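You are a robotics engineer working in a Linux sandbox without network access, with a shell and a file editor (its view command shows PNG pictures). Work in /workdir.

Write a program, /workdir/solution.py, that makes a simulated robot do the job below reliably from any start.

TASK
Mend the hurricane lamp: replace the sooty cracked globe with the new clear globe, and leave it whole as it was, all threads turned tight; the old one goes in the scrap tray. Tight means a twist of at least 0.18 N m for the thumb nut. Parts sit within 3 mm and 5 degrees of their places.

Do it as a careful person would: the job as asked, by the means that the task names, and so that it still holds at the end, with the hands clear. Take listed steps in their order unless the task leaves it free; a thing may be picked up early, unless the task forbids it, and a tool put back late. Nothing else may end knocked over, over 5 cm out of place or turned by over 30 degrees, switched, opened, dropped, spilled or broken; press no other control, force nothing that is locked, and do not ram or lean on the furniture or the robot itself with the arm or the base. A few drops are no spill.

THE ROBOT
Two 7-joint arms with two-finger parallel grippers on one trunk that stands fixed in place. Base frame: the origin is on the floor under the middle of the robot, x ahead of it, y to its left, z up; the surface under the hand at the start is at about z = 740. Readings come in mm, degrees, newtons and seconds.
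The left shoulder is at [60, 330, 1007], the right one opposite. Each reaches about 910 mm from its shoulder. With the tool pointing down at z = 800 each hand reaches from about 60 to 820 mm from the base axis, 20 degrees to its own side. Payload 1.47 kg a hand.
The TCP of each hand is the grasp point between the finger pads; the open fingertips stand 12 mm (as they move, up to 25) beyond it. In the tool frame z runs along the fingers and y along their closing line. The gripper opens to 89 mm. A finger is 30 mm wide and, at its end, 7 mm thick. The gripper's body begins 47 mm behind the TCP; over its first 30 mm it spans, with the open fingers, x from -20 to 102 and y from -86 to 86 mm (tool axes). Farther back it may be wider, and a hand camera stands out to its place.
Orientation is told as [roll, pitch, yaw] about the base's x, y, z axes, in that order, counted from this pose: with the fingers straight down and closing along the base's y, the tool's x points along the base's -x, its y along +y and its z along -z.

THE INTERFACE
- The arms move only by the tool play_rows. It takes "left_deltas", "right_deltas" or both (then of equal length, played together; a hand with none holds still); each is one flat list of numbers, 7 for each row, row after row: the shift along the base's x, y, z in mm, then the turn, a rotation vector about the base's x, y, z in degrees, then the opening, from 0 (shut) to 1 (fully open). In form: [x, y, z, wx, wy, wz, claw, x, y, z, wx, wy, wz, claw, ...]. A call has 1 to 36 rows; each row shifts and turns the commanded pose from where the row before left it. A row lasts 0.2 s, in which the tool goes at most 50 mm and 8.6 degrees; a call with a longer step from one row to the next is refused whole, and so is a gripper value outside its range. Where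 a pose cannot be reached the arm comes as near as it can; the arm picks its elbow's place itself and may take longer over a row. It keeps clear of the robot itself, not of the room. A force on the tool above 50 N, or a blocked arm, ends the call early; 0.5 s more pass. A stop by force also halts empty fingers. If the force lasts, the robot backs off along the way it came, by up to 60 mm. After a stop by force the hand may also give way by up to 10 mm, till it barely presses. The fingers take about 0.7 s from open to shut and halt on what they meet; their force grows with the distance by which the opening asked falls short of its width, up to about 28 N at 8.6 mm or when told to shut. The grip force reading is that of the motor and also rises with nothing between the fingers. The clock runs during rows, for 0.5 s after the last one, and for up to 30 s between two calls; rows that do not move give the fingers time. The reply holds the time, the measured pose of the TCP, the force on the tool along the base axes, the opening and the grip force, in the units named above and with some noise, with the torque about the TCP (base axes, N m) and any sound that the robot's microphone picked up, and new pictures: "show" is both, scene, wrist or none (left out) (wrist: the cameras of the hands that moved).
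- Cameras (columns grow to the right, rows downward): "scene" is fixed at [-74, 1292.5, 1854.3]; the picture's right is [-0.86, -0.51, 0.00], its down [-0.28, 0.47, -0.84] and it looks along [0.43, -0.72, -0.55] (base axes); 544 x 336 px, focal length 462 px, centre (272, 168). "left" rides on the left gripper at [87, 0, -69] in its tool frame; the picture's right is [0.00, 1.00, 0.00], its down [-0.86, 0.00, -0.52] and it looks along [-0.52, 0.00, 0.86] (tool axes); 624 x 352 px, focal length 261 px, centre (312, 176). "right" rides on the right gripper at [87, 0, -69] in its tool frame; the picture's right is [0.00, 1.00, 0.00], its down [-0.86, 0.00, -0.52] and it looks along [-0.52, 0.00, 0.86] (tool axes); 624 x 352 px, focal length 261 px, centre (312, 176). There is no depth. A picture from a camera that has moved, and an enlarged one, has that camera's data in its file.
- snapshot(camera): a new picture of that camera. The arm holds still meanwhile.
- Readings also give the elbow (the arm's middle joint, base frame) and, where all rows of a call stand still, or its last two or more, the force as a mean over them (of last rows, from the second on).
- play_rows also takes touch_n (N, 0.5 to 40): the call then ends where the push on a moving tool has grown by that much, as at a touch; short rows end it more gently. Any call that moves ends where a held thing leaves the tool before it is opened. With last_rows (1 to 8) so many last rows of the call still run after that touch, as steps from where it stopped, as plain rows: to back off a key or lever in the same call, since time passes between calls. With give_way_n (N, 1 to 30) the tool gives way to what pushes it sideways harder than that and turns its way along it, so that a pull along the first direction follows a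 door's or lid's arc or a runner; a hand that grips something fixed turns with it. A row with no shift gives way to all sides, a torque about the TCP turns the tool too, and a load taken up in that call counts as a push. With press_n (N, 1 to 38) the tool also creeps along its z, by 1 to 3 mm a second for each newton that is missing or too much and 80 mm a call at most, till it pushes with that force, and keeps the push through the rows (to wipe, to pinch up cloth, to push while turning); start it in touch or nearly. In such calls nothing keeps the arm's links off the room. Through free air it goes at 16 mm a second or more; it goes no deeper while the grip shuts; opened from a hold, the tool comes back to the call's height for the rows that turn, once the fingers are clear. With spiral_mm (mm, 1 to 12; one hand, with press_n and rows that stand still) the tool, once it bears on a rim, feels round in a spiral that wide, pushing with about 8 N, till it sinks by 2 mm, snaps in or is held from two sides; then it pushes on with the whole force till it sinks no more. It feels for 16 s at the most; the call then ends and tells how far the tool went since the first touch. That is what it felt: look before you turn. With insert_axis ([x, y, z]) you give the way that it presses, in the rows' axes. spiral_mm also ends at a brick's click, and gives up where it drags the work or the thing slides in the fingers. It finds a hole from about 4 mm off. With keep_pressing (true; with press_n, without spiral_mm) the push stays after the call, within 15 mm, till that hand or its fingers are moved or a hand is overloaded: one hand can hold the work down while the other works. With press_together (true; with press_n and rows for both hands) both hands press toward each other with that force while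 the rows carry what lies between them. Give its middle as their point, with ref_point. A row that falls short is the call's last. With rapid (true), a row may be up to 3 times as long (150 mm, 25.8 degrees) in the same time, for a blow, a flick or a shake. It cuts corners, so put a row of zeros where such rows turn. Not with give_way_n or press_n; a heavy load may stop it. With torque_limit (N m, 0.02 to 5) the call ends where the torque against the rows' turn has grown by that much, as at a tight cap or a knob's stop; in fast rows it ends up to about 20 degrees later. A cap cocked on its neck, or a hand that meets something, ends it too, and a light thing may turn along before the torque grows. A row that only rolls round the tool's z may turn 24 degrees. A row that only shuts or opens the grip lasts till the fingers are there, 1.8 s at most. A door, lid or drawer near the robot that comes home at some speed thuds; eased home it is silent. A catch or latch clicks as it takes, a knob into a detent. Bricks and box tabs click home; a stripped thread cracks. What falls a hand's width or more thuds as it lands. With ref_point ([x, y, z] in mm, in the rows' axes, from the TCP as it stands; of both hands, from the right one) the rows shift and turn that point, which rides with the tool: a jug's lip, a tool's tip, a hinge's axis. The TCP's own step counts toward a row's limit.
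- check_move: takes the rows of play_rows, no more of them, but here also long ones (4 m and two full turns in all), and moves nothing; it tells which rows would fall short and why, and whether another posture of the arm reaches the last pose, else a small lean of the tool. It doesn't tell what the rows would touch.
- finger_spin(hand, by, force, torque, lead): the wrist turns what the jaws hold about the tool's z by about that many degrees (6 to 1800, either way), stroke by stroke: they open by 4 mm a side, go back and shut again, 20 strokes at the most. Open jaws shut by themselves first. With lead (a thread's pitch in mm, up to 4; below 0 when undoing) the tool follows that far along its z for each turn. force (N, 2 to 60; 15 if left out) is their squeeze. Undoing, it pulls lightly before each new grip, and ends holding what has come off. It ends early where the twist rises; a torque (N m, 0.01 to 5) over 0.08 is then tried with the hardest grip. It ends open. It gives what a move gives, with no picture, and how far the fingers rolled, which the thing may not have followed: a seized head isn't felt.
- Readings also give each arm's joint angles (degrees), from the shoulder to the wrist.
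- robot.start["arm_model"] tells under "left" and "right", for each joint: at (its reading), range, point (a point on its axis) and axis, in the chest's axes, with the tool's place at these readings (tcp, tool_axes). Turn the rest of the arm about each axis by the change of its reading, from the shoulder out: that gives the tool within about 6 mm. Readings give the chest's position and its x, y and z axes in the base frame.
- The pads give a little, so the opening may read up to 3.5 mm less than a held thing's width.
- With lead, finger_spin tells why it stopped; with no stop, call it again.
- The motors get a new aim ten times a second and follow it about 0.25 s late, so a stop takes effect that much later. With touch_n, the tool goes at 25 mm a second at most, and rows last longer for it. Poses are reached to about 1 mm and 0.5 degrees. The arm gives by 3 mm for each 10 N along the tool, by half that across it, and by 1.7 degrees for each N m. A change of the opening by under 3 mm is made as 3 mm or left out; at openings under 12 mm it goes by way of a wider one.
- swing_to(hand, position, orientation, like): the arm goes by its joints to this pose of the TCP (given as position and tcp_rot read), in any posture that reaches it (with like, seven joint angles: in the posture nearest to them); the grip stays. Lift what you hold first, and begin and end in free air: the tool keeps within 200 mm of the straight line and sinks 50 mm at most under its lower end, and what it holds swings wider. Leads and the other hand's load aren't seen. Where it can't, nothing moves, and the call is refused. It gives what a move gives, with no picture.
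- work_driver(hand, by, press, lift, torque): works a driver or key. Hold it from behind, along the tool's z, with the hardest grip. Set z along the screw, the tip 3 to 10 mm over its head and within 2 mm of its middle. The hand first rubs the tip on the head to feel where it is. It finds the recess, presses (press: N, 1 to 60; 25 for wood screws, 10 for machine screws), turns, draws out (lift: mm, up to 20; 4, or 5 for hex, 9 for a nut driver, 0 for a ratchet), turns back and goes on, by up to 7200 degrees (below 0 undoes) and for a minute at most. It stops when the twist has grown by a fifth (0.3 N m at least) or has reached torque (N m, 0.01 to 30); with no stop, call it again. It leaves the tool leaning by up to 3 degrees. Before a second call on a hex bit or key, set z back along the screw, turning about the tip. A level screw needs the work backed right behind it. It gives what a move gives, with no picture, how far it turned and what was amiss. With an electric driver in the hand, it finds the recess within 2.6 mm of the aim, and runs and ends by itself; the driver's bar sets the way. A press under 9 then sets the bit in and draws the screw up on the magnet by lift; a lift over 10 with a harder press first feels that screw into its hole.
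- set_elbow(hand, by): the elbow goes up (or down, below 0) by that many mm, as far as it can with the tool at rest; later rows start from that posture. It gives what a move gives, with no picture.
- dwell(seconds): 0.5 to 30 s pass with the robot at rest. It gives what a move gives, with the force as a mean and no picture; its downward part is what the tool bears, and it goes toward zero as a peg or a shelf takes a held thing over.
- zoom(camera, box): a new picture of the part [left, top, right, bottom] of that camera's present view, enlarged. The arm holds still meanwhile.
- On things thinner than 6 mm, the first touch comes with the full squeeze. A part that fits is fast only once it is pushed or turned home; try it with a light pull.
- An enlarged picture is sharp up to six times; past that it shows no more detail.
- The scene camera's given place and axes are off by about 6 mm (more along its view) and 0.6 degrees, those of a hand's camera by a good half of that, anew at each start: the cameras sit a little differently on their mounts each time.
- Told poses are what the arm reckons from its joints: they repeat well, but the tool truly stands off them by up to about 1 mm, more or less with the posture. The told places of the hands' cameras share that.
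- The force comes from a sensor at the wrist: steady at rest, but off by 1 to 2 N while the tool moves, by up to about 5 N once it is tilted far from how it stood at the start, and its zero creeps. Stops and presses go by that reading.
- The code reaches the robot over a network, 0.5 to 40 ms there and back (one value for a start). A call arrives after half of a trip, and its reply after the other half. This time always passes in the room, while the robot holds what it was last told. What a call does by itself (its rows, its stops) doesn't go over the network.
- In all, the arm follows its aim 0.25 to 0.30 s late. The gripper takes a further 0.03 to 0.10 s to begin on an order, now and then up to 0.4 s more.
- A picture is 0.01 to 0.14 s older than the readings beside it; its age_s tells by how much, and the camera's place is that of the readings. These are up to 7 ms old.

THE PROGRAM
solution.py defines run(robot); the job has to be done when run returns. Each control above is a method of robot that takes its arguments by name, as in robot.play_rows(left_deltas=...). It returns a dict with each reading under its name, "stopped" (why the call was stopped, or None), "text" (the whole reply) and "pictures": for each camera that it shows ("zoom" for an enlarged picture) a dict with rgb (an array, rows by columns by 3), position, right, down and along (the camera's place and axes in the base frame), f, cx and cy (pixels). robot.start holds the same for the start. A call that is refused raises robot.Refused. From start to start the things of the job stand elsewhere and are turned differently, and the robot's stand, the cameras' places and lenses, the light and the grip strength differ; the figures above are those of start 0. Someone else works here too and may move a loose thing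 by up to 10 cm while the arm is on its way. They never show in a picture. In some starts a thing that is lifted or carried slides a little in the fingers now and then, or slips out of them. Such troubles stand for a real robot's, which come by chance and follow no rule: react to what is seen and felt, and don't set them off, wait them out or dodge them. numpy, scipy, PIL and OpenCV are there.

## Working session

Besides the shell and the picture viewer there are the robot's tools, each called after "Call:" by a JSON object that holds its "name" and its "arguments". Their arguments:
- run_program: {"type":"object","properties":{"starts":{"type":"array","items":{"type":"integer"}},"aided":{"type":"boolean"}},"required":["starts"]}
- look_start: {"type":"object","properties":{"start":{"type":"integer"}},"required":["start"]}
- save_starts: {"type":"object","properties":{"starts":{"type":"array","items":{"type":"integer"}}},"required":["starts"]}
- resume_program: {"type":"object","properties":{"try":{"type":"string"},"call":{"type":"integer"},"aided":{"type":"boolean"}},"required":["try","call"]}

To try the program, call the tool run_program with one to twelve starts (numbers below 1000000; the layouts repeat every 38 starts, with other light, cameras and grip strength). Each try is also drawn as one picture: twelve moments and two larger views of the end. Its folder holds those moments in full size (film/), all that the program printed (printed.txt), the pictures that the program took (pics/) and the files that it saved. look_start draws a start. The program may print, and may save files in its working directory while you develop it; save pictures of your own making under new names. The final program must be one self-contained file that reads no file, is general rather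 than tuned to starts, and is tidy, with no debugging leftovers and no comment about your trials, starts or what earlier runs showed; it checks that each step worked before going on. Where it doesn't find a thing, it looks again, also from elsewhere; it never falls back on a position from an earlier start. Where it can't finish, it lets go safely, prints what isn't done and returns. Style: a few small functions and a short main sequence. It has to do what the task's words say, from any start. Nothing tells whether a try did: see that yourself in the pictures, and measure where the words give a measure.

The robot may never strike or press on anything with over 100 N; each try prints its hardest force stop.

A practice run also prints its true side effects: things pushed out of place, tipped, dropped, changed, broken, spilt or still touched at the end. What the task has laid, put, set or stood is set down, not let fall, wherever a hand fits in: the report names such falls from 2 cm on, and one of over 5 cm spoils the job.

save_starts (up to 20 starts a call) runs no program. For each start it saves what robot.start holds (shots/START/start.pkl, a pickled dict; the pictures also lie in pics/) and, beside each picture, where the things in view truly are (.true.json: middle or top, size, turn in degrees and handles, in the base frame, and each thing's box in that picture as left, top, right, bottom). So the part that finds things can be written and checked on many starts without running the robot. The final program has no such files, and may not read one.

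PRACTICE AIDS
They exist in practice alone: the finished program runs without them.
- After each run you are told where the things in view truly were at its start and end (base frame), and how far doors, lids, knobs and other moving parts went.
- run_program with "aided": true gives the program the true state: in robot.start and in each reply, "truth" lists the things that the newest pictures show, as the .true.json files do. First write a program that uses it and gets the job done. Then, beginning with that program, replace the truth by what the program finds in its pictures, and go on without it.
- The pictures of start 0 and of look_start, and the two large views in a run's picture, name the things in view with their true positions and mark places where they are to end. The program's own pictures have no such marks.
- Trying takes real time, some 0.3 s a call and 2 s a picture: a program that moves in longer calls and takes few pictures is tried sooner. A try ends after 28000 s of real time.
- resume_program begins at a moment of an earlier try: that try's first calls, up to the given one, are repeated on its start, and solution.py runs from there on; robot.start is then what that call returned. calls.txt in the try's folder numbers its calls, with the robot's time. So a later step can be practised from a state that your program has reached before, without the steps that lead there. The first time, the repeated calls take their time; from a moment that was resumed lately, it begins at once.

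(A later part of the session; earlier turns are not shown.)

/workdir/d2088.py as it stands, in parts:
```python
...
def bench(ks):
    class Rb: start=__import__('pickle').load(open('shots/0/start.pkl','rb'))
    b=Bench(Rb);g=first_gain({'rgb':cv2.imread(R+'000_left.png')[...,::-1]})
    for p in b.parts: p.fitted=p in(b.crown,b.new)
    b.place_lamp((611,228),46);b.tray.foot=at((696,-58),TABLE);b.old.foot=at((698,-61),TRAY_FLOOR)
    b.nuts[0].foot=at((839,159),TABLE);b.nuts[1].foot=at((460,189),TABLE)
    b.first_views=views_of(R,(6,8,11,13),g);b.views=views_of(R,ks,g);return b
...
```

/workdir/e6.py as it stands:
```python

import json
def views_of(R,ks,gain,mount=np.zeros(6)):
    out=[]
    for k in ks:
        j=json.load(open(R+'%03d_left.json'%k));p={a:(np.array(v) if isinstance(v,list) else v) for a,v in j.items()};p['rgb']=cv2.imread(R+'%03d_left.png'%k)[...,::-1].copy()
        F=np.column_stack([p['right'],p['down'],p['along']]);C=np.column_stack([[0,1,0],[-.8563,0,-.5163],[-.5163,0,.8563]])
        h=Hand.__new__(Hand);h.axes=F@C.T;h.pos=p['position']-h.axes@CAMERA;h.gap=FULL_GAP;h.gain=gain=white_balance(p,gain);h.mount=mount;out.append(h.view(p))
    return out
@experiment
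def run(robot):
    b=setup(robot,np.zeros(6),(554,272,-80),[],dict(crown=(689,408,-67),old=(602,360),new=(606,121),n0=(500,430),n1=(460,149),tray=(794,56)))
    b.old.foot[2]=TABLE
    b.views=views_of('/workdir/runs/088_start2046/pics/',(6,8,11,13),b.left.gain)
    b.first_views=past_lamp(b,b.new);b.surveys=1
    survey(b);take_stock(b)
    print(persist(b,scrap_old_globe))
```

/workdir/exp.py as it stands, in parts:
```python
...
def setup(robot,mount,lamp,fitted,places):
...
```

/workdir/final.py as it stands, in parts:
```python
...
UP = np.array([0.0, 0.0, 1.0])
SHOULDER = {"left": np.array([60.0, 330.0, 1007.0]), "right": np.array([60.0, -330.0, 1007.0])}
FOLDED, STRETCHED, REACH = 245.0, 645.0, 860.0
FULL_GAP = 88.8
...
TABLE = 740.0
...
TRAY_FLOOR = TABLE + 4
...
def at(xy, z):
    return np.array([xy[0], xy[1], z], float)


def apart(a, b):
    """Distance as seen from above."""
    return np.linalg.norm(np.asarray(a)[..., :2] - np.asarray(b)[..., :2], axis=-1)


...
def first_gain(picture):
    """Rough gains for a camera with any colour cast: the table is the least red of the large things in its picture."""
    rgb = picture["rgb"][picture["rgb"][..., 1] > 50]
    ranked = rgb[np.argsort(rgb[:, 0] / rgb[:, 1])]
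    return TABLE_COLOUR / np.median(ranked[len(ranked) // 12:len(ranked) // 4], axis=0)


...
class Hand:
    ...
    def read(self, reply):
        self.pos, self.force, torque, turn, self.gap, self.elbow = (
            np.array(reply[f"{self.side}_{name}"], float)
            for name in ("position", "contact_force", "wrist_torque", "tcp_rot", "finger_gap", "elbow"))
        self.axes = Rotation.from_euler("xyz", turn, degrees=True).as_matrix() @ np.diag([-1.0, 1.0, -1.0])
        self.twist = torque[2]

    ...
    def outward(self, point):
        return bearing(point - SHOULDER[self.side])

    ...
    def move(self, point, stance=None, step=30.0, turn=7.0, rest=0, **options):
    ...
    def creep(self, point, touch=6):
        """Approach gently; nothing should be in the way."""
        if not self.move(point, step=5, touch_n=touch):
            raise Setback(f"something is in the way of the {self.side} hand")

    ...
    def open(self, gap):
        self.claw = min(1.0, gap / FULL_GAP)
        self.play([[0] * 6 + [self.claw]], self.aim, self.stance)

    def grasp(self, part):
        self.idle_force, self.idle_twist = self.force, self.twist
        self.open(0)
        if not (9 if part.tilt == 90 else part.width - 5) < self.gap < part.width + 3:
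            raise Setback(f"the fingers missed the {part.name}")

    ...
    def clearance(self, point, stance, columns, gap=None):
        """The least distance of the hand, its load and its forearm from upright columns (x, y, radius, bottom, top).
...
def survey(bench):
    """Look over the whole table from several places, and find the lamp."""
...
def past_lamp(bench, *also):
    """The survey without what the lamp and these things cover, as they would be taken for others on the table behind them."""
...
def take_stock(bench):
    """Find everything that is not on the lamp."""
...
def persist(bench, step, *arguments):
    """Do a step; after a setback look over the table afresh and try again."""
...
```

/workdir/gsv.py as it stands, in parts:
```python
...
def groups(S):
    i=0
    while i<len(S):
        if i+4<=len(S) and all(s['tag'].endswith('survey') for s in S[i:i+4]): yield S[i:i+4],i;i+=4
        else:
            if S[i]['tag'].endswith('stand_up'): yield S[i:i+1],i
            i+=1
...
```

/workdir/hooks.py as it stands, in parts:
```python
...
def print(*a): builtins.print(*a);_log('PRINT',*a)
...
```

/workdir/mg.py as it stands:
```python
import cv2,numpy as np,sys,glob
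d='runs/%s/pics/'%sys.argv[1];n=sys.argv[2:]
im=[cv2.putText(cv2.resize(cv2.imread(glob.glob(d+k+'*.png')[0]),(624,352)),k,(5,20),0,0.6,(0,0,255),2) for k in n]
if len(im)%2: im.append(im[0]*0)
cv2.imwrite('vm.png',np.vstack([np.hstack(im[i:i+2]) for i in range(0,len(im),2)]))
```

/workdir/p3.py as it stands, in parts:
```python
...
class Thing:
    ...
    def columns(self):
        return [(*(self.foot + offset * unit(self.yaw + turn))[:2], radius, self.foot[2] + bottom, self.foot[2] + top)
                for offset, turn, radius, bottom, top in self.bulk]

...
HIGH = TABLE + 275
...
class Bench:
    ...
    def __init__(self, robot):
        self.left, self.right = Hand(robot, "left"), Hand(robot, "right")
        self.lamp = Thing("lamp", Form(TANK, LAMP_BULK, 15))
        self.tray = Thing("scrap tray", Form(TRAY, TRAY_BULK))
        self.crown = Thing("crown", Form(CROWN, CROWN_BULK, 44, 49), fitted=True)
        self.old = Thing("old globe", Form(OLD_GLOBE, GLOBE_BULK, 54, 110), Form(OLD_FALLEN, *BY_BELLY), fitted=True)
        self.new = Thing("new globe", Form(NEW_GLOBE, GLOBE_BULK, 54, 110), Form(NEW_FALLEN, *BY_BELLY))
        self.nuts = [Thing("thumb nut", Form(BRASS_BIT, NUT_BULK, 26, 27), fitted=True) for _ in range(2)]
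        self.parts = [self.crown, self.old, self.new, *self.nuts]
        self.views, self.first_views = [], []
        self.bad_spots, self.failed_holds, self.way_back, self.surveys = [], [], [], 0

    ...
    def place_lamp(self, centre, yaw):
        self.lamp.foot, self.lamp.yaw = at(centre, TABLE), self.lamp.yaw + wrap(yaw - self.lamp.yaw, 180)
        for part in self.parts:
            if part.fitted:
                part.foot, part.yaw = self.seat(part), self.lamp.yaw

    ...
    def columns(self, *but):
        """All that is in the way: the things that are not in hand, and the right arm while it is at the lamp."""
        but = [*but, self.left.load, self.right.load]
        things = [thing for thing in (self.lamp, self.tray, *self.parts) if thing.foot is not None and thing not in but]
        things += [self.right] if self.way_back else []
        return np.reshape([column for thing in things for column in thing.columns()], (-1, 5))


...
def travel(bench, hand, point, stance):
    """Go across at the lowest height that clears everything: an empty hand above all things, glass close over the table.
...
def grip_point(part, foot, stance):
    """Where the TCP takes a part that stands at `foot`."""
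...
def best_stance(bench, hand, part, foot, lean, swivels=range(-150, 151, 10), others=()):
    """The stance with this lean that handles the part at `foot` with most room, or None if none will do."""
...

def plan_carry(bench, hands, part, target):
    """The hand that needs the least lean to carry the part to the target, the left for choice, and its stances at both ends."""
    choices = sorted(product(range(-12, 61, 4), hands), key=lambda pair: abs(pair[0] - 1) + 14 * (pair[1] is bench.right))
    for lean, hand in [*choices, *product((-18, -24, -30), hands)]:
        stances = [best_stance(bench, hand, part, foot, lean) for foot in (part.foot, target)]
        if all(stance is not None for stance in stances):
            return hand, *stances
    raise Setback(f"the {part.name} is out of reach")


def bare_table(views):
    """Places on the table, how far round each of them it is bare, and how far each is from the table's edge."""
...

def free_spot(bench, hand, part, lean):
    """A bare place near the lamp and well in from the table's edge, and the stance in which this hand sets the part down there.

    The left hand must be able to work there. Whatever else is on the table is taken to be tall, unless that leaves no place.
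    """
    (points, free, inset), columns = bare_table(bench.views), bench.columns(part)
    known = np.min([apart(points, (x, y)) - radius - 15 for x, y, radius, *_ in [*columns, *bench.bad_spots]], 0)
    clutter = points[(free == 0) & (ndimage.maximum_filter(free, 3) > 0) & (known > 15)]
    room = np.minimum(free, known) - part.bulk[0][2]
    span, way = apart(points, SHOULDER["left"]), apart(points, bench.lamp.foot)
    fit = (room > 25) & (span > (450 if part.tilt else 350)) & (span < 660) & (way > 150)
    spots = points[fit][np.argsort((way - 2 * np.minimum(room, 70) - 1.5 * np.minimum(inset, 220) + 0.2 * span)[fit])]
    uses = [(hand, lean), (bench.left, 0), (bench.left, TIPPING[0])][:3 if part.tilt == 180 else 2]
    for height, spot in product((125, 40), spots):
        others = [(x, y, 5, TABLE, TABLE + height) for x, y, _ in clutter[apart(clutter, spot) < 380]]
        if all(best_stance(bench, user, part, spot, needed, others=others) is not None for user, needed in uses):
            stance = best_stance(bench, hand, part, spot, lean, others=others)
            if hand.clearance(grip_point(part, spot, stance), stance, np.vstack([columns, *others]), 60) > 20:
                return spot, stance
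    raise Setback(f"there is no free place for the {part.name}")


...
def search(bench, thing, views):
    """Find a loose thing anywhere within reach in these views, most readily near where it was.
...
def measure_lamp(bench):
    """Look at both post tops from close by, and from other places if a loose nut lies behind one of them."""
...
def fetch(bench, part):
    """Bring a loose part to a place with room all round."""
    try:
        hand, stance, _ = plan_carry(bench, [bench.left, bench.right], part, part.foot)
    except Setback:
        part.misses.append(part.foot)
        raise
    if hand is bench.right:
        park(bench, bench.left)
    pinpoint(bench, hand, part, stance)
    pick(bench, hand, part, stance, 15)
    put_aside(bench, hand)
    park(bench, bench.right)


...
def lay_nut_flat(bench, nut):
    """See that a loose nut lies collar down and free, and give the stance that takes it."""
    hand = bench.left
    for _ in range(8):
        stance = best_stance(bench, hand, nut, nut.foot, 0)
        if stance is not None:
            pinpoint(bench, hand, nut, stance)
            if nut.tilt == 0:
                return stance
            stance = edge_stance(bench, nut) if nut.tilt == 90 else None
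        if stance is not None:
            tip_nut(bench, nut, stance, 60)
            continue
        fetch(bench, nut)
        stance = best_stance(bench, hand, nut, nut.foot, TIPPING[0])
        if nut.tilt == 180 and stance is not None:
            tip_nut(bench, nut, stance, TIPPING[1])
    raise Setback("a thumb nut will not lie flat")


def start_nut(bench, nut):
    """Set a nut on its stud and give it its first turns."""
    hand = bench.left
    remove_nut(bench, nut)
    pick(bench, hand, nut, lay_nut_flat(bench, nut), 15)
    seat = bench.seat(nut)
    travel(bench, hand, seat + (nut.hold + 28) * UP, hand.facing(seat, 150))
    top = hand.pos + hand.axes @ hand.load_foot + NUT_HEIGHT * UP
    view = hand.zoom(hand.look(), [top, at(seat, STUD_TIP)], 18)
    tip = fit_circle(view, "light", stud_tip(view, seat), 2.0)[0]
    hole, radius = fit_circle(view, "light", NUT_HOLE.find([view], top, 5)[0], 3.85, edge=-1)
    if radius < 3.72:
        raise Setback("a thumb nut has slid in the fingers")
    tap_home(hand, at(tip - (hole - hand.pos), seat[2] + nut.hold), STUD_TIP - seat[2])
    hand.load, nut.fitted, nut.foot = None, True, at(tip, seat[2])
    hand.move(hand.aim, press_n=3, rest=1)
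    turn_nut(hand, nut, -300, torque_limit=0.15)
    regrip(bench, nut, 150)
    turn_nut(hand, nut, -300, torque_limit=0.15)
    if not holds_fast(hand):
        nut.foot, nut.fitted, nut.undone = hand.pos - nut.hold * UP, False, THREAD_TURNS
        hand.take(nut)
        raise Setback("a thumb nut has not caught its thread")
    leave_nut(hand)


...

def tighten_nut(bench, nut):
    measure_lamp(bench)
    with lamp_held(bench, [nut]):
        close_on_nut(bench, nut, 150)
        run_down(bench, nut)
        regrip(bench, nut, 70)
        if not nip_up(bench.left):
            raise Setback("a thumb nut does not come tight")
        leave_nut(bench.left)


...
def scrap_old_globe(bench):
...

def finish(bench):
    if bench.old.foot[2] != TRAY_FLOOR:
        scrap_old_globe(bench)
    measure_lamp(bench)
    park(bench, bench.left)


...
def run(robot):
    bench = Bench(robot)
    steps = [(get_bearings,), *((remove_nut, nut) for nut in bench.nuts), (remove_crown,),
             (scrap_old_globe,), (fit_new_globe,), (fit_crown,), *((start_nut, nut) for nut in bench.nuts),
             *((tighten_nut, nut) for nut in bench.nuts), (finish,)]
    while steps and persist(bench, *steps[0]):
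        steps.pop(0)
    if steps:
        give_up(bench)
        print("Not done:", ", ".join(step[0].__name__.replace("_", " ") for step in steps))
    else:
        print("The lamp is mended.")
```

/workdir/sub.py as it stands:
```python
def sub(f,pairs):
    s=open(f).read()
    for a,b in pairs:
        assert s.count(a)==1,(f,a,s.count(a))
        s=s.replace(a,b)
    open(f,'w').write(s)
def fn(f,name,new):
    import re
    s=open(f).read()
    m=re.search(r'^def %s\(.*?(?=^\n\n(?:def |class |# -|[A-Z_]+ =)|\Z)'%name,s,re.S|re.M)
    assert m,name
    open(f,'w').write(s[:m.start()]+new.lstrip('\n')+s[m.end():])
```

```bash
cd /workdir && python - <<'E'
from sub import *
sub('p3.py',[
('''def plan_carry(bench, hands, part, target):
    """The hand that needs the least lean to carry the part to the target, the left for choice, and its stances at both ends."""
''','''def plan_carry(bench, hands, part, target, others=()):
    """The hand that needs the least lean to carry the part to the target, the left for choice, and its stances at both ends."""
'''),
('''        stances = [best_stance(bench, hand, part, foot, lean) for foot in (part.foot, target)]
        if all(stance is not None for stance in stances):
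            return hand, *stances
''','''        stances = [best_stance(bench, hand, part, foot, lean, others=others) for foot in (part.foot, target)]
        if all(stance is not None for stance in stances):
            return hand, *stances
    if others:
        return plan_carry(bench, hands, part, target)
'''),
('''def free_spot(bench, hand, part, lean):
''','''def slopes(bench):
    """Columns for the large other things on the table, which are taken to rise from their outlines like a propped-up leaflet."""
    points, free, inset = bare_table(bench.views)
    known = np.min([apart(points, (x, y)) - radius for x, y, radius, *_ in bench.columns()], 0)
    depth = 20 * ndimage.distance_transform_edt((free == 0) & (known > 15)) - 10
    inside = (inset > 0) & (depth > 25) & (depth < 140)
    return [(x, y, 5, TABLE, TABLE + 2.2 * d) for (x, y, _), d in zip(points[inside], depth[inside])]


def free_spot(bench, hand, part, lean):
'''),
("(span < 660) & (way > 150)","(span < HANDY) & (way > 150)"),
("plan_carry(bench, [bench.left, bench.right], part, part.foot)","plan_carry(bench, [bench.left, bench.right], part, part.foot, slopes(bench))"),
("        stance = best_stance(bench, hand, nut, nut.foot, 0)\n","        stance = best_stance(bench, hand, nut, nut.foot, 0, others=slopes(bench))\n"),
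('''def start_nut(bench, nut):
''','''def gather_nuts(bench):
    """Fetch nuts that have rolled far away, while the lamp is low enough to reach over."""
    for nut in bench.nuts:
        if apart(nut.foot, SHOULDER["left"]) > HANDY + 20:
            fetch(bench, nut)


def start_nut(bench, nut):
'''),
('''(remove_crown,),
             (scrap_old_globe,), (fit_new_globe,), (fit_crown,), *(''','''(remove_crown,), (scrap_old_globe,),
             (gather_nuts,), (fit_new_globe,), (fit_crown,), *('''),
])
sub('p0.py',[("FOLDED, STRETCHED, REACH = 245.0, 645.0, 860.0","FOLDED, STRETCHED, HANDY, REACH = 245.0, 645.0, 660.0, 860.0")])
E
./mk.sh; cp final.py solution.py
cat > d2088c.py <<'E'
exec(open('d2088.py').read().split("if __name__")[0])
import time
for ks in((179,181,183,185),(422,424,426,428)):
  b=bench(ks);n=b.nuts[0];b.crown.foot=at((450,380),TABLE);b.new.foot=at((545,-8),TABLE)
  for xy in((841,158),(846,156),(836,160),(800,170),(850,230),(825,90),(770,200)):
    n.foot=at(xy,TABLE);t=time.time();S=slopes(b)
    try: h,s,_=plan_carry(b,[b.left,b.right],n,n.foot,S);print(xy,len(S),h.side,np.round(s-[h.outward(n.foot),0,0]),'room %.0f'%h.clearance(grip_point(n,n.foot,s),s,np.array(S),44),'%.1fs'%(time.time()-t))
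    except Setback as e: print(xy,e)
E
python d2088c.py; grep -n "snapshot" runs/096_start2088/calls.txt | sed -n 24,31p; python mg.py 096_start2088 304 307
```

```text
1546 final.py
(841, 158) 140 left [10. 28.  0.] room 13 0.4s
(846, 156) 139 left [10. 28.  0.] room 12 0.3s
(836, 160) 140 left [10. 24.  0.] room 12 0.3s
(800, 170) 141 left [-140.  -12.    0.] room 25 0.2s
(850, 230) 139 left [20. 28.  0.] room 10 0.4s
(825, 90) 143 left [10. 28.  0.] room 15 0.3s
(770, 200) 141 left [50.  4.  0.] room 26 0.2s
(841, 158) 138 left [10. 24.  0.] room 9 0.3s
(846, 156) 138 left [10. 28.  0.] room 14 0.3s
(836, 160) 138 left [10. 24.  0.] room 14 0.3s
(800, 170) 138 left [40. 12.  0.] room 16 0.2s
(850, 230) 138 left [40. 28.  0.] room 12 0.3s
(825, 90) 138 left [10. 28.  0.] room 15 0.3s
(770, 200) 138 left [-10.   4.   0.] room 26 0.2s
259:259 435.4 s snapshot
266:266 451.3 s snapshot
269:269 456.7 s snapshot
272:272 458.1 s snapshot
277:277 466.9 s snapshot
287:287 480.5 s snapshot
294:294 492.8 s snapshot
297:297 493.9 s snapshot
```

View /workdir/vm.png

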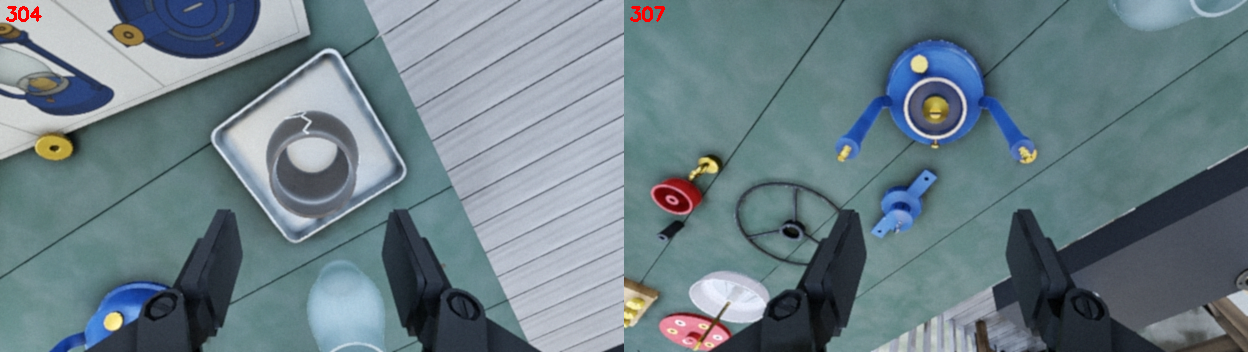

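```bash
cd /workdir && python - <<'E'
s=open('e6.py').read()
open('e7.py','w').write(s[:s.index('@experiment')]+'''@experiment
def run(robot):
    b=setup(robot,np.zeros(6),(611,228,46),[],dict(crown=(500,370,0),old=(698,-61),new=(545,-8),n0=(835,160),n1=(460,189),tray=(696,-58)))
    b.views=views_of('/workdir/runs/096_start2088/pics/',(6,8,11,13),first_gain({'rgb':cv2.imread('/workdir/runs/096_start2088/pics/000_left.png')[...,::-1]}))
    b.left.gain=first_gain({'rgb':cv2.imread('/workdir/runs/096_start2088/pics/000_left.png')[...,::-1]})
    b.first_views=past_lamp(b,b.new);b.surveys=1
    survey(b);take_stock(b)
    print(persist(b,gather_nuts), b.nuts[0].foot, b.nuts[0].tilt)
    print(persist(b,lay_nut_flat,b.nuts[0]), b.nuts[0].foot, b.nuts[0].tilt)
''')
E
cat final.py hooks.py exp.py e7.py > solution.py
```

```text
(no output)
```

Call:
{"name": "resume_program", "arguments": {"try": "096_start2088", "call": 269, "aided": true}}

```text
start 2088: the program ran to its end; ended at 710 s after 99 calls; force stops 0; side effects: none; picture: runs/097_start2088/film.png
truly, at the start (base frame, mm): lamp tank middle [611.0, 227.0, 831.0], turned -135.0 degrees; clear globe middle [545.0, -8.0, 795.0], turned -21.0 degrees; lamp crown middle [611.0, 227.0, 934.0], turned -135.0 degrees; thumb nut middle [659.0, 275.0, 918.0], turned -135.0 degrees; thumb nut middle [563.0, 179.0, 918.0], turned -135.0 degrees; sooty cracked globe middle [611.0, 227.0, 851.0], turned -135.0 degrees; scrap tray top [696.0, -58.0, 744.0], turned -87.0 degrees
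truly, at the end (base frame, mm): lamp tank middle [611.0, 228.0, 831.0], turned -134.0 degrees; clear globe middle [545.0, -8.0, 795.0], turned -21.0 degrees; lamp crown middle [521.0, 389.0, 776.0], turned -82.0 degrees; thumb nut middle [659.0, 391.0, 747.0], turned 94.0 degrees; thumb nut middle [460.0, 189.0, 747.0], turned -170.0 degrees; sooty cracked globe middle [698.0, -61.0, 799.0], turned -175.0 degrees; perch ring middle [615.0, 570.0, 746.0], turned -90.0 degrees; leaflet middle [940.0, 67.0, 873.0], turned -104.0 degrees
gather nuts: something is in the way of the left hand
gather nuts: something is in the way of the left hand
True [659.82754712 389.61243646 740.        ] 0
True [662.19457848 392.34895417 740.        ] 0
```

```bash
cd /workdir && cp final.py solution.py; grep -v "fit_circle\|search\|take_stock" runs/097_start2088/log.txt | sed 's/((.*))//; s/lamp\[.*thumb/thumb/' | cut -c1-210 | awk '/gather|fetch|plan_carry|creep|grasp|pinpoint|PRINT|pick|put_aside|BRASS|NUT |! |PIC.*nut/' | head -60
```

```text
 467.2   PIC 0 call 7 snapshot tank[611,228,831,-134] clear[545,-8,795,-21] crown[521,389,776,-82] nut[833,155,751,145]T45 nut[460,189,747,-170]
 468.8   PIC 1 call 9 snapshot tank[611,228,831,-134] clear[545,-8,795,-21] crown[521,389,776,-82] nut[833,155,751,145]T45 nut[460,189,747,-170] sooty[698,-61,799,-175]
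 471.7   PIC 2 call 11 snapshot tank[611,228,831,-134] clear[545,-8,795,-21] crown[521,389,776,-82] nut[833,155,751,145]T45 nut[460,189,747,-170] sooty[698,-61,799,-175]
 473.1   PIC 3 call 13 snapshot tank[611,228,831,-134] clear[545,-8,795,-21] crown[521,389,776,-82] nut[833,155,751,145]T45 nut[460,189,747,-170]
 473.1  > fetch thumb nut
 473.1   plan_carry (L,R) thumb nut [834.0, 152.0, 740.0] .. -> (L,[-32.95, 24.0, 0.0],[-32.95, 24.0, 0.0])
 473.1   > pinpoint L thumb nut [-32.95, 24.0, 0.0]
 518.9    creep L [822.53, 159.44, 802.91] -> None pos [824.0, 161.6, 804.3] F [-0.3, -0.5, 0.0] tw 0.04 gap 43.6 J [-1, 63, 22, 58, -14, 40, -19]
 518.9    PIC 4 call 19 snapshot tank[611,228,831,-134] clear[545,-8,795,-21] crown[521,389,776,-82] nut[833,155,751,145]T45 nut[460,189,747,-170] tray[696,-58,752,-87]
 518.9    find BRASS_BIT [834.0, 152.0, 740.0] 30 -> ([834.0, 156.0, 740.0],0,0.96)
 518.9    find NUT [834.0, 156.0, 740.0] 8 -> ([834.0, 153.0, 740.0],0,0.479)
 518.9   > pick L thumb nut [-32.95, 24.0, 0.0] 15
 522.1    ! creep L [834.47, 155.69, 770.93] something is in the way of the left hand
 522.1  PRINT gather nuts: something is in the way of the left hand
 538.9   PIC 5 call 34 snapshot tank[611,228,831,-134] clear[545,-8,795,-21] crown[521,389,776,-82] nut[837,160,749,160]T17 nut[460,189,747,-170]
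 540.4   PIC 6 call 36 snapshot tank[611,228,831,-134] clear[545,-8,795,-21] crown[521,389,776,-82] nut[837,160,749,160]T17 nut[460,189,747,-170] sooty[698,-61,799,-175]
 543.2   PIC 7 call 38 snapshot tank[611,228,831,-134] clear[545,-8,795,-21] crown[521,389,776,-82] nut[837,160,749,160]T17 nut[460,189,747,-170] sooty[698,-61,799,-175]
 544.8   PIC 8 call 40 snapshot tank[611,228,831,-134] clear[545,-8,795,-21] crown[521,389,776,-82] nut[837,160,749,160]T17 nut[460,189,747,-170]
 544.8  > fetch thumb nut
 544.8   plan_carry (L,R) thumb nut [842.0, 160.0, 740.0] .. -> (L,[-2.26, 28.0, 0.0],[-2.26, 28.0, 0.0])
 544.8   > pinpoint L thumb nut [-2.26, 28.0, 0.0]
 590.8    creep L [824.52, 160.69, 802.01] -> None pos [824.6, 160.0, 800.3] F [-0.2, -0.3, 0.3] tw 0.02 gap 44.5 J [-5, 63, 30, 64, -50, 36, 38]
 590.8    PIC 9 call 46 snapshot tank[611,228,831,-134] clear[545,-8,795,-21] crown[521,389,776,-82] nut[837,160,749,160]T17 nut[460,189,747,-170] tray[696,-58,752,-87]
 590.8    find BRASS_BIT [842.0, 160.0, 740.0] 30 -> ([836.0, 160.0, 740.0],0,0.943)
 590.8    find NUT [836.0, 160.0, 740.0] 8 -> ([838.0, 162.0, 740.0],0,0.866)
 590.8    find NUT [836.0, 160.0, 740.0] 18 -> ([839.0, 162.0, 740.0],0,0.734)
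 590.8   > pick L thumb nut [-2.26, 28.0, 0.0] 15
 594.7    ! creep L [838.58, 161.06, 771.11] something is in the way of the left hand
 594.7  PRINT gather nuts: something is in the way of the left hand
 613.5   PIC 11 call 61 snapshot tank[611,228,831,-134] clear[545,-8,795,-21] crown[521,389,776,-82] nut[839,159,747,160] nut[460,189,747,-170]
 615.1   PIC 12 call 63 snapshot tank[611,228,831,-134] clear[545,-8,795,-21] crown[521,389,776,-82] nut[839,159,747,160] nut[460,189,747,-170] sooty[698,-61,799,-175]
 618.0   PIC 13 call 65 snapshot tank[611,228,831,-134] clear[545,-8,795,-21] crown[521,389,776,-82] nut[839,159,747,160] nut[460,189,747,-170] sooty[698,-61,799,-175]
 619.4   PIC 14 call 67 snapshot tank[611,228,831,-134] clear[545,-8,795,-21] crown[521,389,776,-82] nut[839,159,747,160] nut[460,189,747,-170]
 619.4  > fetch thumb nut
 619.4   plan_carry (L,R) thumb nut [844.0, 158.0, 740.0] .. -> (L,[-2.37, 28.0, 0.0],[-2.37, 28.0, 0.0])
 619.4   > pinpoint L thumb nut [-2.37, 28.0, 0.0]
 665.2    creep L [826.52, 158.72, 802.01] -> None pos [827.3, 158.0, 800.1] F [-0.3, -0.2, 0.8] tw 0.01 gap 43.6 J [2, 61, 20, 63, -37, 33, 32]
 665.2    PIC 15 call 73 snapshot tank[611,228,831,-134] clear[545,-8,795,-21] crown[521,389,776,-82] nut[839,159,747,160] nut[460,189,747,-170] tray[696,-58,752,-87]
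 665.2    find BRASS_BIT [844.0, 158.0, 740.0] 30 -> ([840.0, 158.0, 740.0],0,0.925)
 665.2    find NUT [840.0, 158.0, 740.0] 8 -> ([843.0, 159.0, 740.0],0,0.92)
 665.2    find NUT [840.0, 158.0, 740.0] 18 -> ([843.0, 158.0, 740.0],0,0.884)
 665.2   > pick L thumb nut [-2.37, 28.0, 0.0] 15
 668.8    creep L [840.82, 158.87, 771.11] -> None pos [841.3, 157.9, 775.0] F [-2.5, -0.3, 4.2] tw 0.01 gap 43.6 J [3, 68, 19, 56, -37, 34, 30]
 669.9    grasp L thumb nut -> None pos [840.3, 158.8, 771.2] F [-0.1, -0.5, 0.8] tw 0.05 gap 23.9 J [3, 68, 19, 55, -37, 34, 30]
 670.9   > put_aside L
 686.1     creep L [659.27, 391.41, 792.2] -> None pos [659.4, 390.6, 792.8] F [0.0, -0.2, -0.1] tw 0.01 gap 23.6 J [-53, 47, 47, 103, -8, 37, -77]
 692.8  PRINT True [659.82754712 389.61243646 740.        ] 0
 692.8   > pinpoint L thumb nut [5.68, 0.0, 0.0]
 709.5    creep L [659.83, 389.61, 802.0] -> None pos [660.1, 389.4, 799.5] F [-0.4, -0.4, 0.8] tw 0 gap 43.6 J [-29, 41, 29, 93, -24, 52, 14]
 709.5    PIC 17 call 94 snapshot tank[611,228,831,-134] clear[545,-8,795,-21] crown[521,389,776,-82] nut[659,391,747,94] nut[460,189,747,-170]
 709.5    find BRASS_BIT [659.83, 389.61, 740.0] 30 -> ([661.83, 389.61, 740.0],0,0.934)
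 709.5    find NUT [661.83, 389.61, 740.0] 8 -> ([661.83, 392.61, 740.0],0,0.99)
 709.5    find NUT [661.83, 389.61, 740.0] 18 -> ([661.83, 391.61, 740.0],0,0.99)
 709.5  PRINT True [662.19457848 392.34895417 740.        ] 0
```

```bash
cd /workdir && python mg.py 096_start2089 436 451 536 578; grep -n "snapshot\|swing" runs/096_start2089/calls.txt | tail -22 | cut -d: -f2 | tr '\n' ';'; ls runs/096_start2089/film
```

```text
395 639.5 s swing_to;397 643.4 s swing_to;405 659.6 s snapshot;480 764.1 s swing_to;484 771.8 s swing_to;487 775.7 s snapshot;490 776.9 s snapshot;493 778.2 s snapshot;501 786.4 s swing_to;502 787.7 s swing_to;505 790.0 s snapshot;507 791.3 s snapshot;509 794.1 s snapshot;511 795.4 s snapshot;514 814.4 s snapshot;518 819.7 s swing_to;520 823.7 s swing_to;528 837.4 s snapshot;598 935.8 s swing_to;602 944.1 s swing_to;605 948.1 s snapshot;609 954.8 s swing_to;00_0s.png
01_56s.png
02_78s.png
03_117s.png
04_166s.png
05_240s.png
06_304s.png
07_421s.png
08_579s.png
09_759s.png
10_856s.png
11_955s.png
```

View /workdir/vm.png

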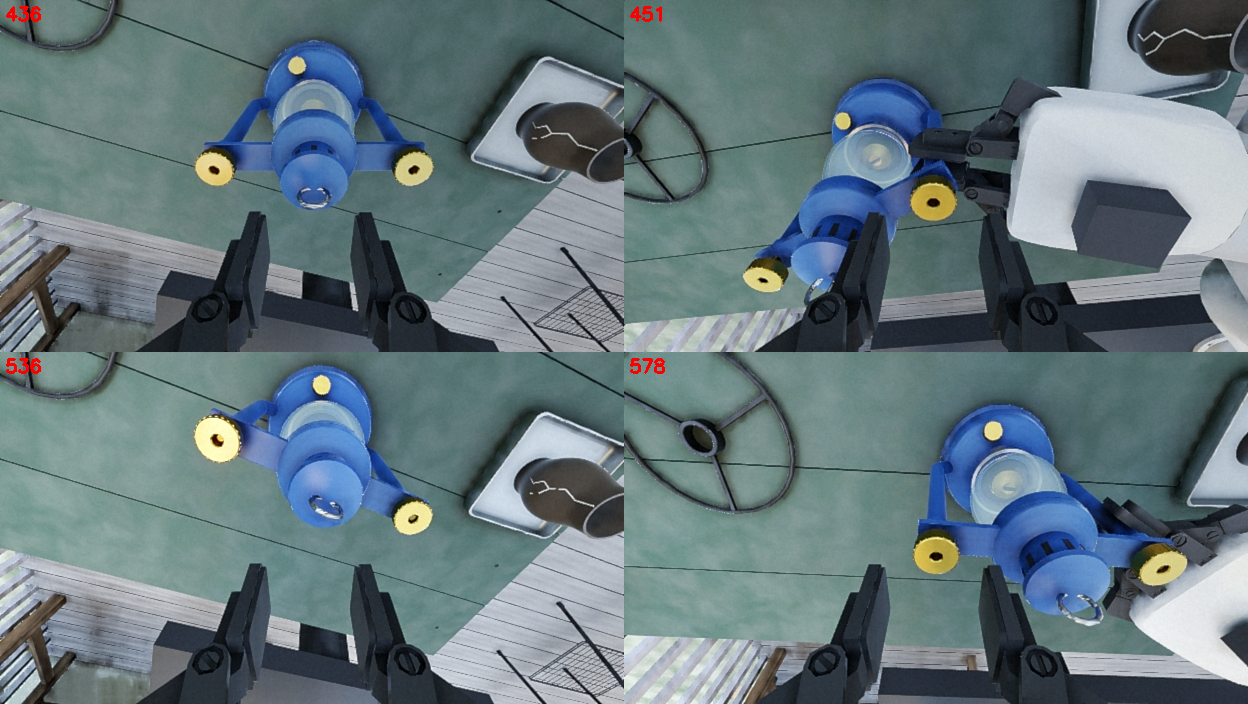

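```bash
cd /workdir && python - <<'E'
import glob,re,numpy as np
rows=[]
for f in sorted(glob.glob('runs/0[6-9]*/log.txt')):
    T=open(f).read();s=int(re.search(r'start(\d+)',f).group(1))
    parts=re.split(r'> (?=tighten_nut|finish)',T)[1:]
    def pose(seg):
        m=re.findall(r'place_lamp \[(\S+), (\S+), 9\S+\] (\S+)',seg);return np.array(m[0],float) if m else None
    for a,b in zip(parts,parts[1:]):
        p,q=pose(a),pose(b);g=re.search(r'grasp R lamp -> None pos \[(\S+), (\S+), (\S+)\]',a);n=re.search(r'grasp L thumb nut -> None pos \[(\S+), (\S+),',a)
        if p is None or q is None or not g or not n: continue
        g=np.array(g.groups(),float);d=np.hypot(*(g[:2]-np.array(n.groups(),float)))
        kind='other' if d>80 else 'bend' if g[2]<810 else 'own'
        tw=[float(x) for x in re.findall(r'roll L -4 .*tw (\S+) gap',a)]
        rows.append((kind,s,s%38,round((q[2]-p[2]+90)%180-90,1),round(np.hypot(*(q-p)[:2])),g[2]-740,tw[-7:]))
for k in('other','bend','own'):
    R=[r for r in rows if r[0]==k];print(k,len(R),np.percentile([abs(r[3]) for r in R],[50,90,100]) if R else '',sorted({r[2] for r in R}) if k!='other' else '')
for r in rows:
    if r[0]=='own' or abs(r[3])>9: print(r)
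E
```

```text
other 147 [0.4 1.2 1.8] 
bend 30 [ 3.    5.83 13.1 ] [3, 4, 6, 7, 10, 11, 17, 19, 24, 26, 29, 30, 32, 36]
own 8 [ 4.3   8.44 10.4 ] [9, 33, 37]
('bend', 150, 36, np.float64(-10.6), 14, np.float64(59.10000000000002), [-0.02, 0.18, 0.27, 0.26, 0.44, 0.34, 0.4])
('own', 151, 37, np.float64(-3.2), 4, np.float64(137.89999999999998), [0.11, 0.14, 0.23, 0.2, 0.37, 0.3, 0.37])
('own', 161, 9, np.float64(-10.4), 13, np.float64(137.79999999999995), [0.1, 0.16, 0.22, 0.23, 0.13, 0.24, 0.25])
('own', 199, 9, np.float64(-4.6), 7, np.float64(137.20000000000005), [0.05, 0.16, 0.27, 0.32, 0.34, 0.32, 0.28])
('own', 185, 33, np.float64(-4.0), 4, np.float64(113.0), [0.02, 0.02, 0.2, 0.16, 0.18, 0.3, 0.28])
('own', 189, 37, np.float64(-7.6), 10, np.float64(137.29999999999995), [0.03, 0.16, 0.23, 0.33, 0.27, 0.32, 0.3])
('own', 1025, 37, np.float64(-5.9), 8, np.float64(137.10000000000002), [-0.03, 0.16, 0.25, 0.35, 0.33, 0.3, 0.3])
('own', 1035, 9, np.float64(-0.1), 2, np.float64(137.39999999999998), [0.05, 0.09, 0.17, 0.19, 0.24, 0.35, 0.27])
('bend', 1036, 10, np.float64(-13.1), 15, np.float64(59.10000000000002), [-0.09, 0.16, 0.31, 0.3, 0.35, 0.35, 0.27])
('own', 1025, 37, np.float64(-0.2), 1, np.float64(137.29999999999995), [0.11, 0.14, 0.22, 0.23, 0.21, 0.27, 0.3])
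```

```bash
cd /workdir && python - <<'E'
from sub import *
sub('p3.py',[
('''        self.views, self.first_views = [], []
''','''        self.views, self.first_views, self.lamp_stood = [], [], None
'''),
('''def tighten_nut(bench, nut):
    measure_lamp(bench)
''','''def tighten_nut(bench, nut):
    measure_lamp(bench)
    bench.lamp_stood = bench.lamp_stood or (bench.lamp.foot, bench.lamp.yaw)
'''),
('''def finish(bench):
    if bench.old.foot[2] != TRAY_FLOOR:
        scrap_old_globe(bench)
    measure_lamp(bench)
''','''def turn_lamp_back(bench):
    """If tightening has swung the lamp round the post that was held, ease it back by its crown."""
    hand, crown, (foot, yaw) = bench.left, bench.crown, bench.lamp_stood
    measure_lamp(bench)
    if abs(yaw - bench.lamp.yaw) > 15:
        hand.open(crown.width + 18)
        travel(bench, hand, at(crown.foot, HIGH), hand.stance)
        point = grip_point(crown, crown.foot, hand.stance)
        hand.creep(point)
        hand.grasp(crown)
        hand.move(point + 4 * UP, step=2)
        hand.move(at(foot, point[2] + 4), hand.stance + [yaw - bench.lamp.yaw, 0, 0], step=3, turn=3)
        hand.move(at(foot, point[2]), step=1)
        bench.place_lamp(foot, yaw)
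        hand.open(crown.width + 18)
        measure_lamp(bench)


def finish(bench):
    if bench.old.foot[2] != TRAY_FLOOR:
        scrap_old_globe(bench)
    turn_lamp_back(bench)
'''),
])
s=open('e6.py').read()
open('e8.py','w').write('''
@experiment
def run(robot):
    b=setup(robot,np.zeros(6),(703,289,86.5),['crown','new','n0','n1'],dict(old=(743,-6),tray=(741,-6)))
    b.lamp_stood=(at((673,292),TABLE),107.0);b.views=[None]
    b.left.gain=first_gain({'rgb':cv2.imread('/workdir/runs/096_start2089/pics/000_left.png')[...,::-1]})
    print(persist(b,finish), b.lamp.foot, b.lamp.yaw)
''')
E
./mk.sh; cat final.py hooks.py exp.py e8.py > solution.py
```

```text
1565 final.py
```

Call:
{"name": "resume_program", "arguments": {"try": "096_start2089", "call": 605, "aided": true}}

```text
start 2089: the program ran to its end; ended at 969 s after 21 calls; force stops 0; side effects: none; picture: runs/098_start2089/film.png
truly, at the start (base frame, mm): lamp tank middle [673.0, 292.0, 831.0], turned -73.0 degrees; clear globe middle [693.0, 134.0, 795.0], turned -5.0 degrees; lamp crown middle [673.0, 292.0, 934.0], turned -73.0 degrees; thumb nut middle [654.0, 357.0, 918.0], turned -73.0 degrees; thumb nut middle [693.0, 227.0, 918.0], turned -73.0 degrees; sooty cracked globe middle [673.0, 292.0, 851.0], turned -73.0 degrees; scrap tray top [741.0, -6.0, 744.0], turned -88.0 degrees
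truly, at the end (base frame, mm): lamp tank middle [676.0, 292.0, 831.0], turned -73.0 degrees; clear globe middle [675.0, 292.0, 851.0], turned 6.0 degrees; lamp crown middle [676.0, 292.0, 934.0], turned -73.0 degrees; thumb nut middle [656.0, 357.0, 918.0], turned 56.0 degrees; thumb nut middle [696.0, 227.0, 918.0], turned 85.0 degrees; sooty cracked globe middle [743.0, -6.0, 799.0], turned -64.0 degrees; scrap tray top [741.0, -6.0, 744.0], turned -88.0 degrees
True [674.19619685 291.46617688 740.        ] 106.83926800813865
```

```bash
cd /workdir && cp final.py solution.py; cp final.py final_v14.py; for i in 0 1 2 3; do cp p$i.py p${i}_v14.py; done; awk 'length>130' final.py | wc -l; md5sum solution.py; tail -14 solution.py
```

```text
0
d5c01a1191d907c186458e66e98bfd5f  solution.py


def run(robot):
    bench = Bench(robot)
    steps = [(get_bearings,), *((remove_nut, nut) for nut in bench.nuts), (remove_crown,), (scrap_old_globe,),
             (gather_nuts,), (fit_new_globe,), (fit_crown,), *((start_nut, nut) for nut in bench.nuts),
             *((tighten_nut, nut) for nut in bench.nuts), (finish,)]
    while steps and persist(bench, *steps[0]):
        steps.pop(0)
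    if steps:
        give_up(bench)
        print("Not done:", ", ".join(step[0].__name__.replace("_", " ") for step in steps))
    else:
        print("The lamp is mended.")
```

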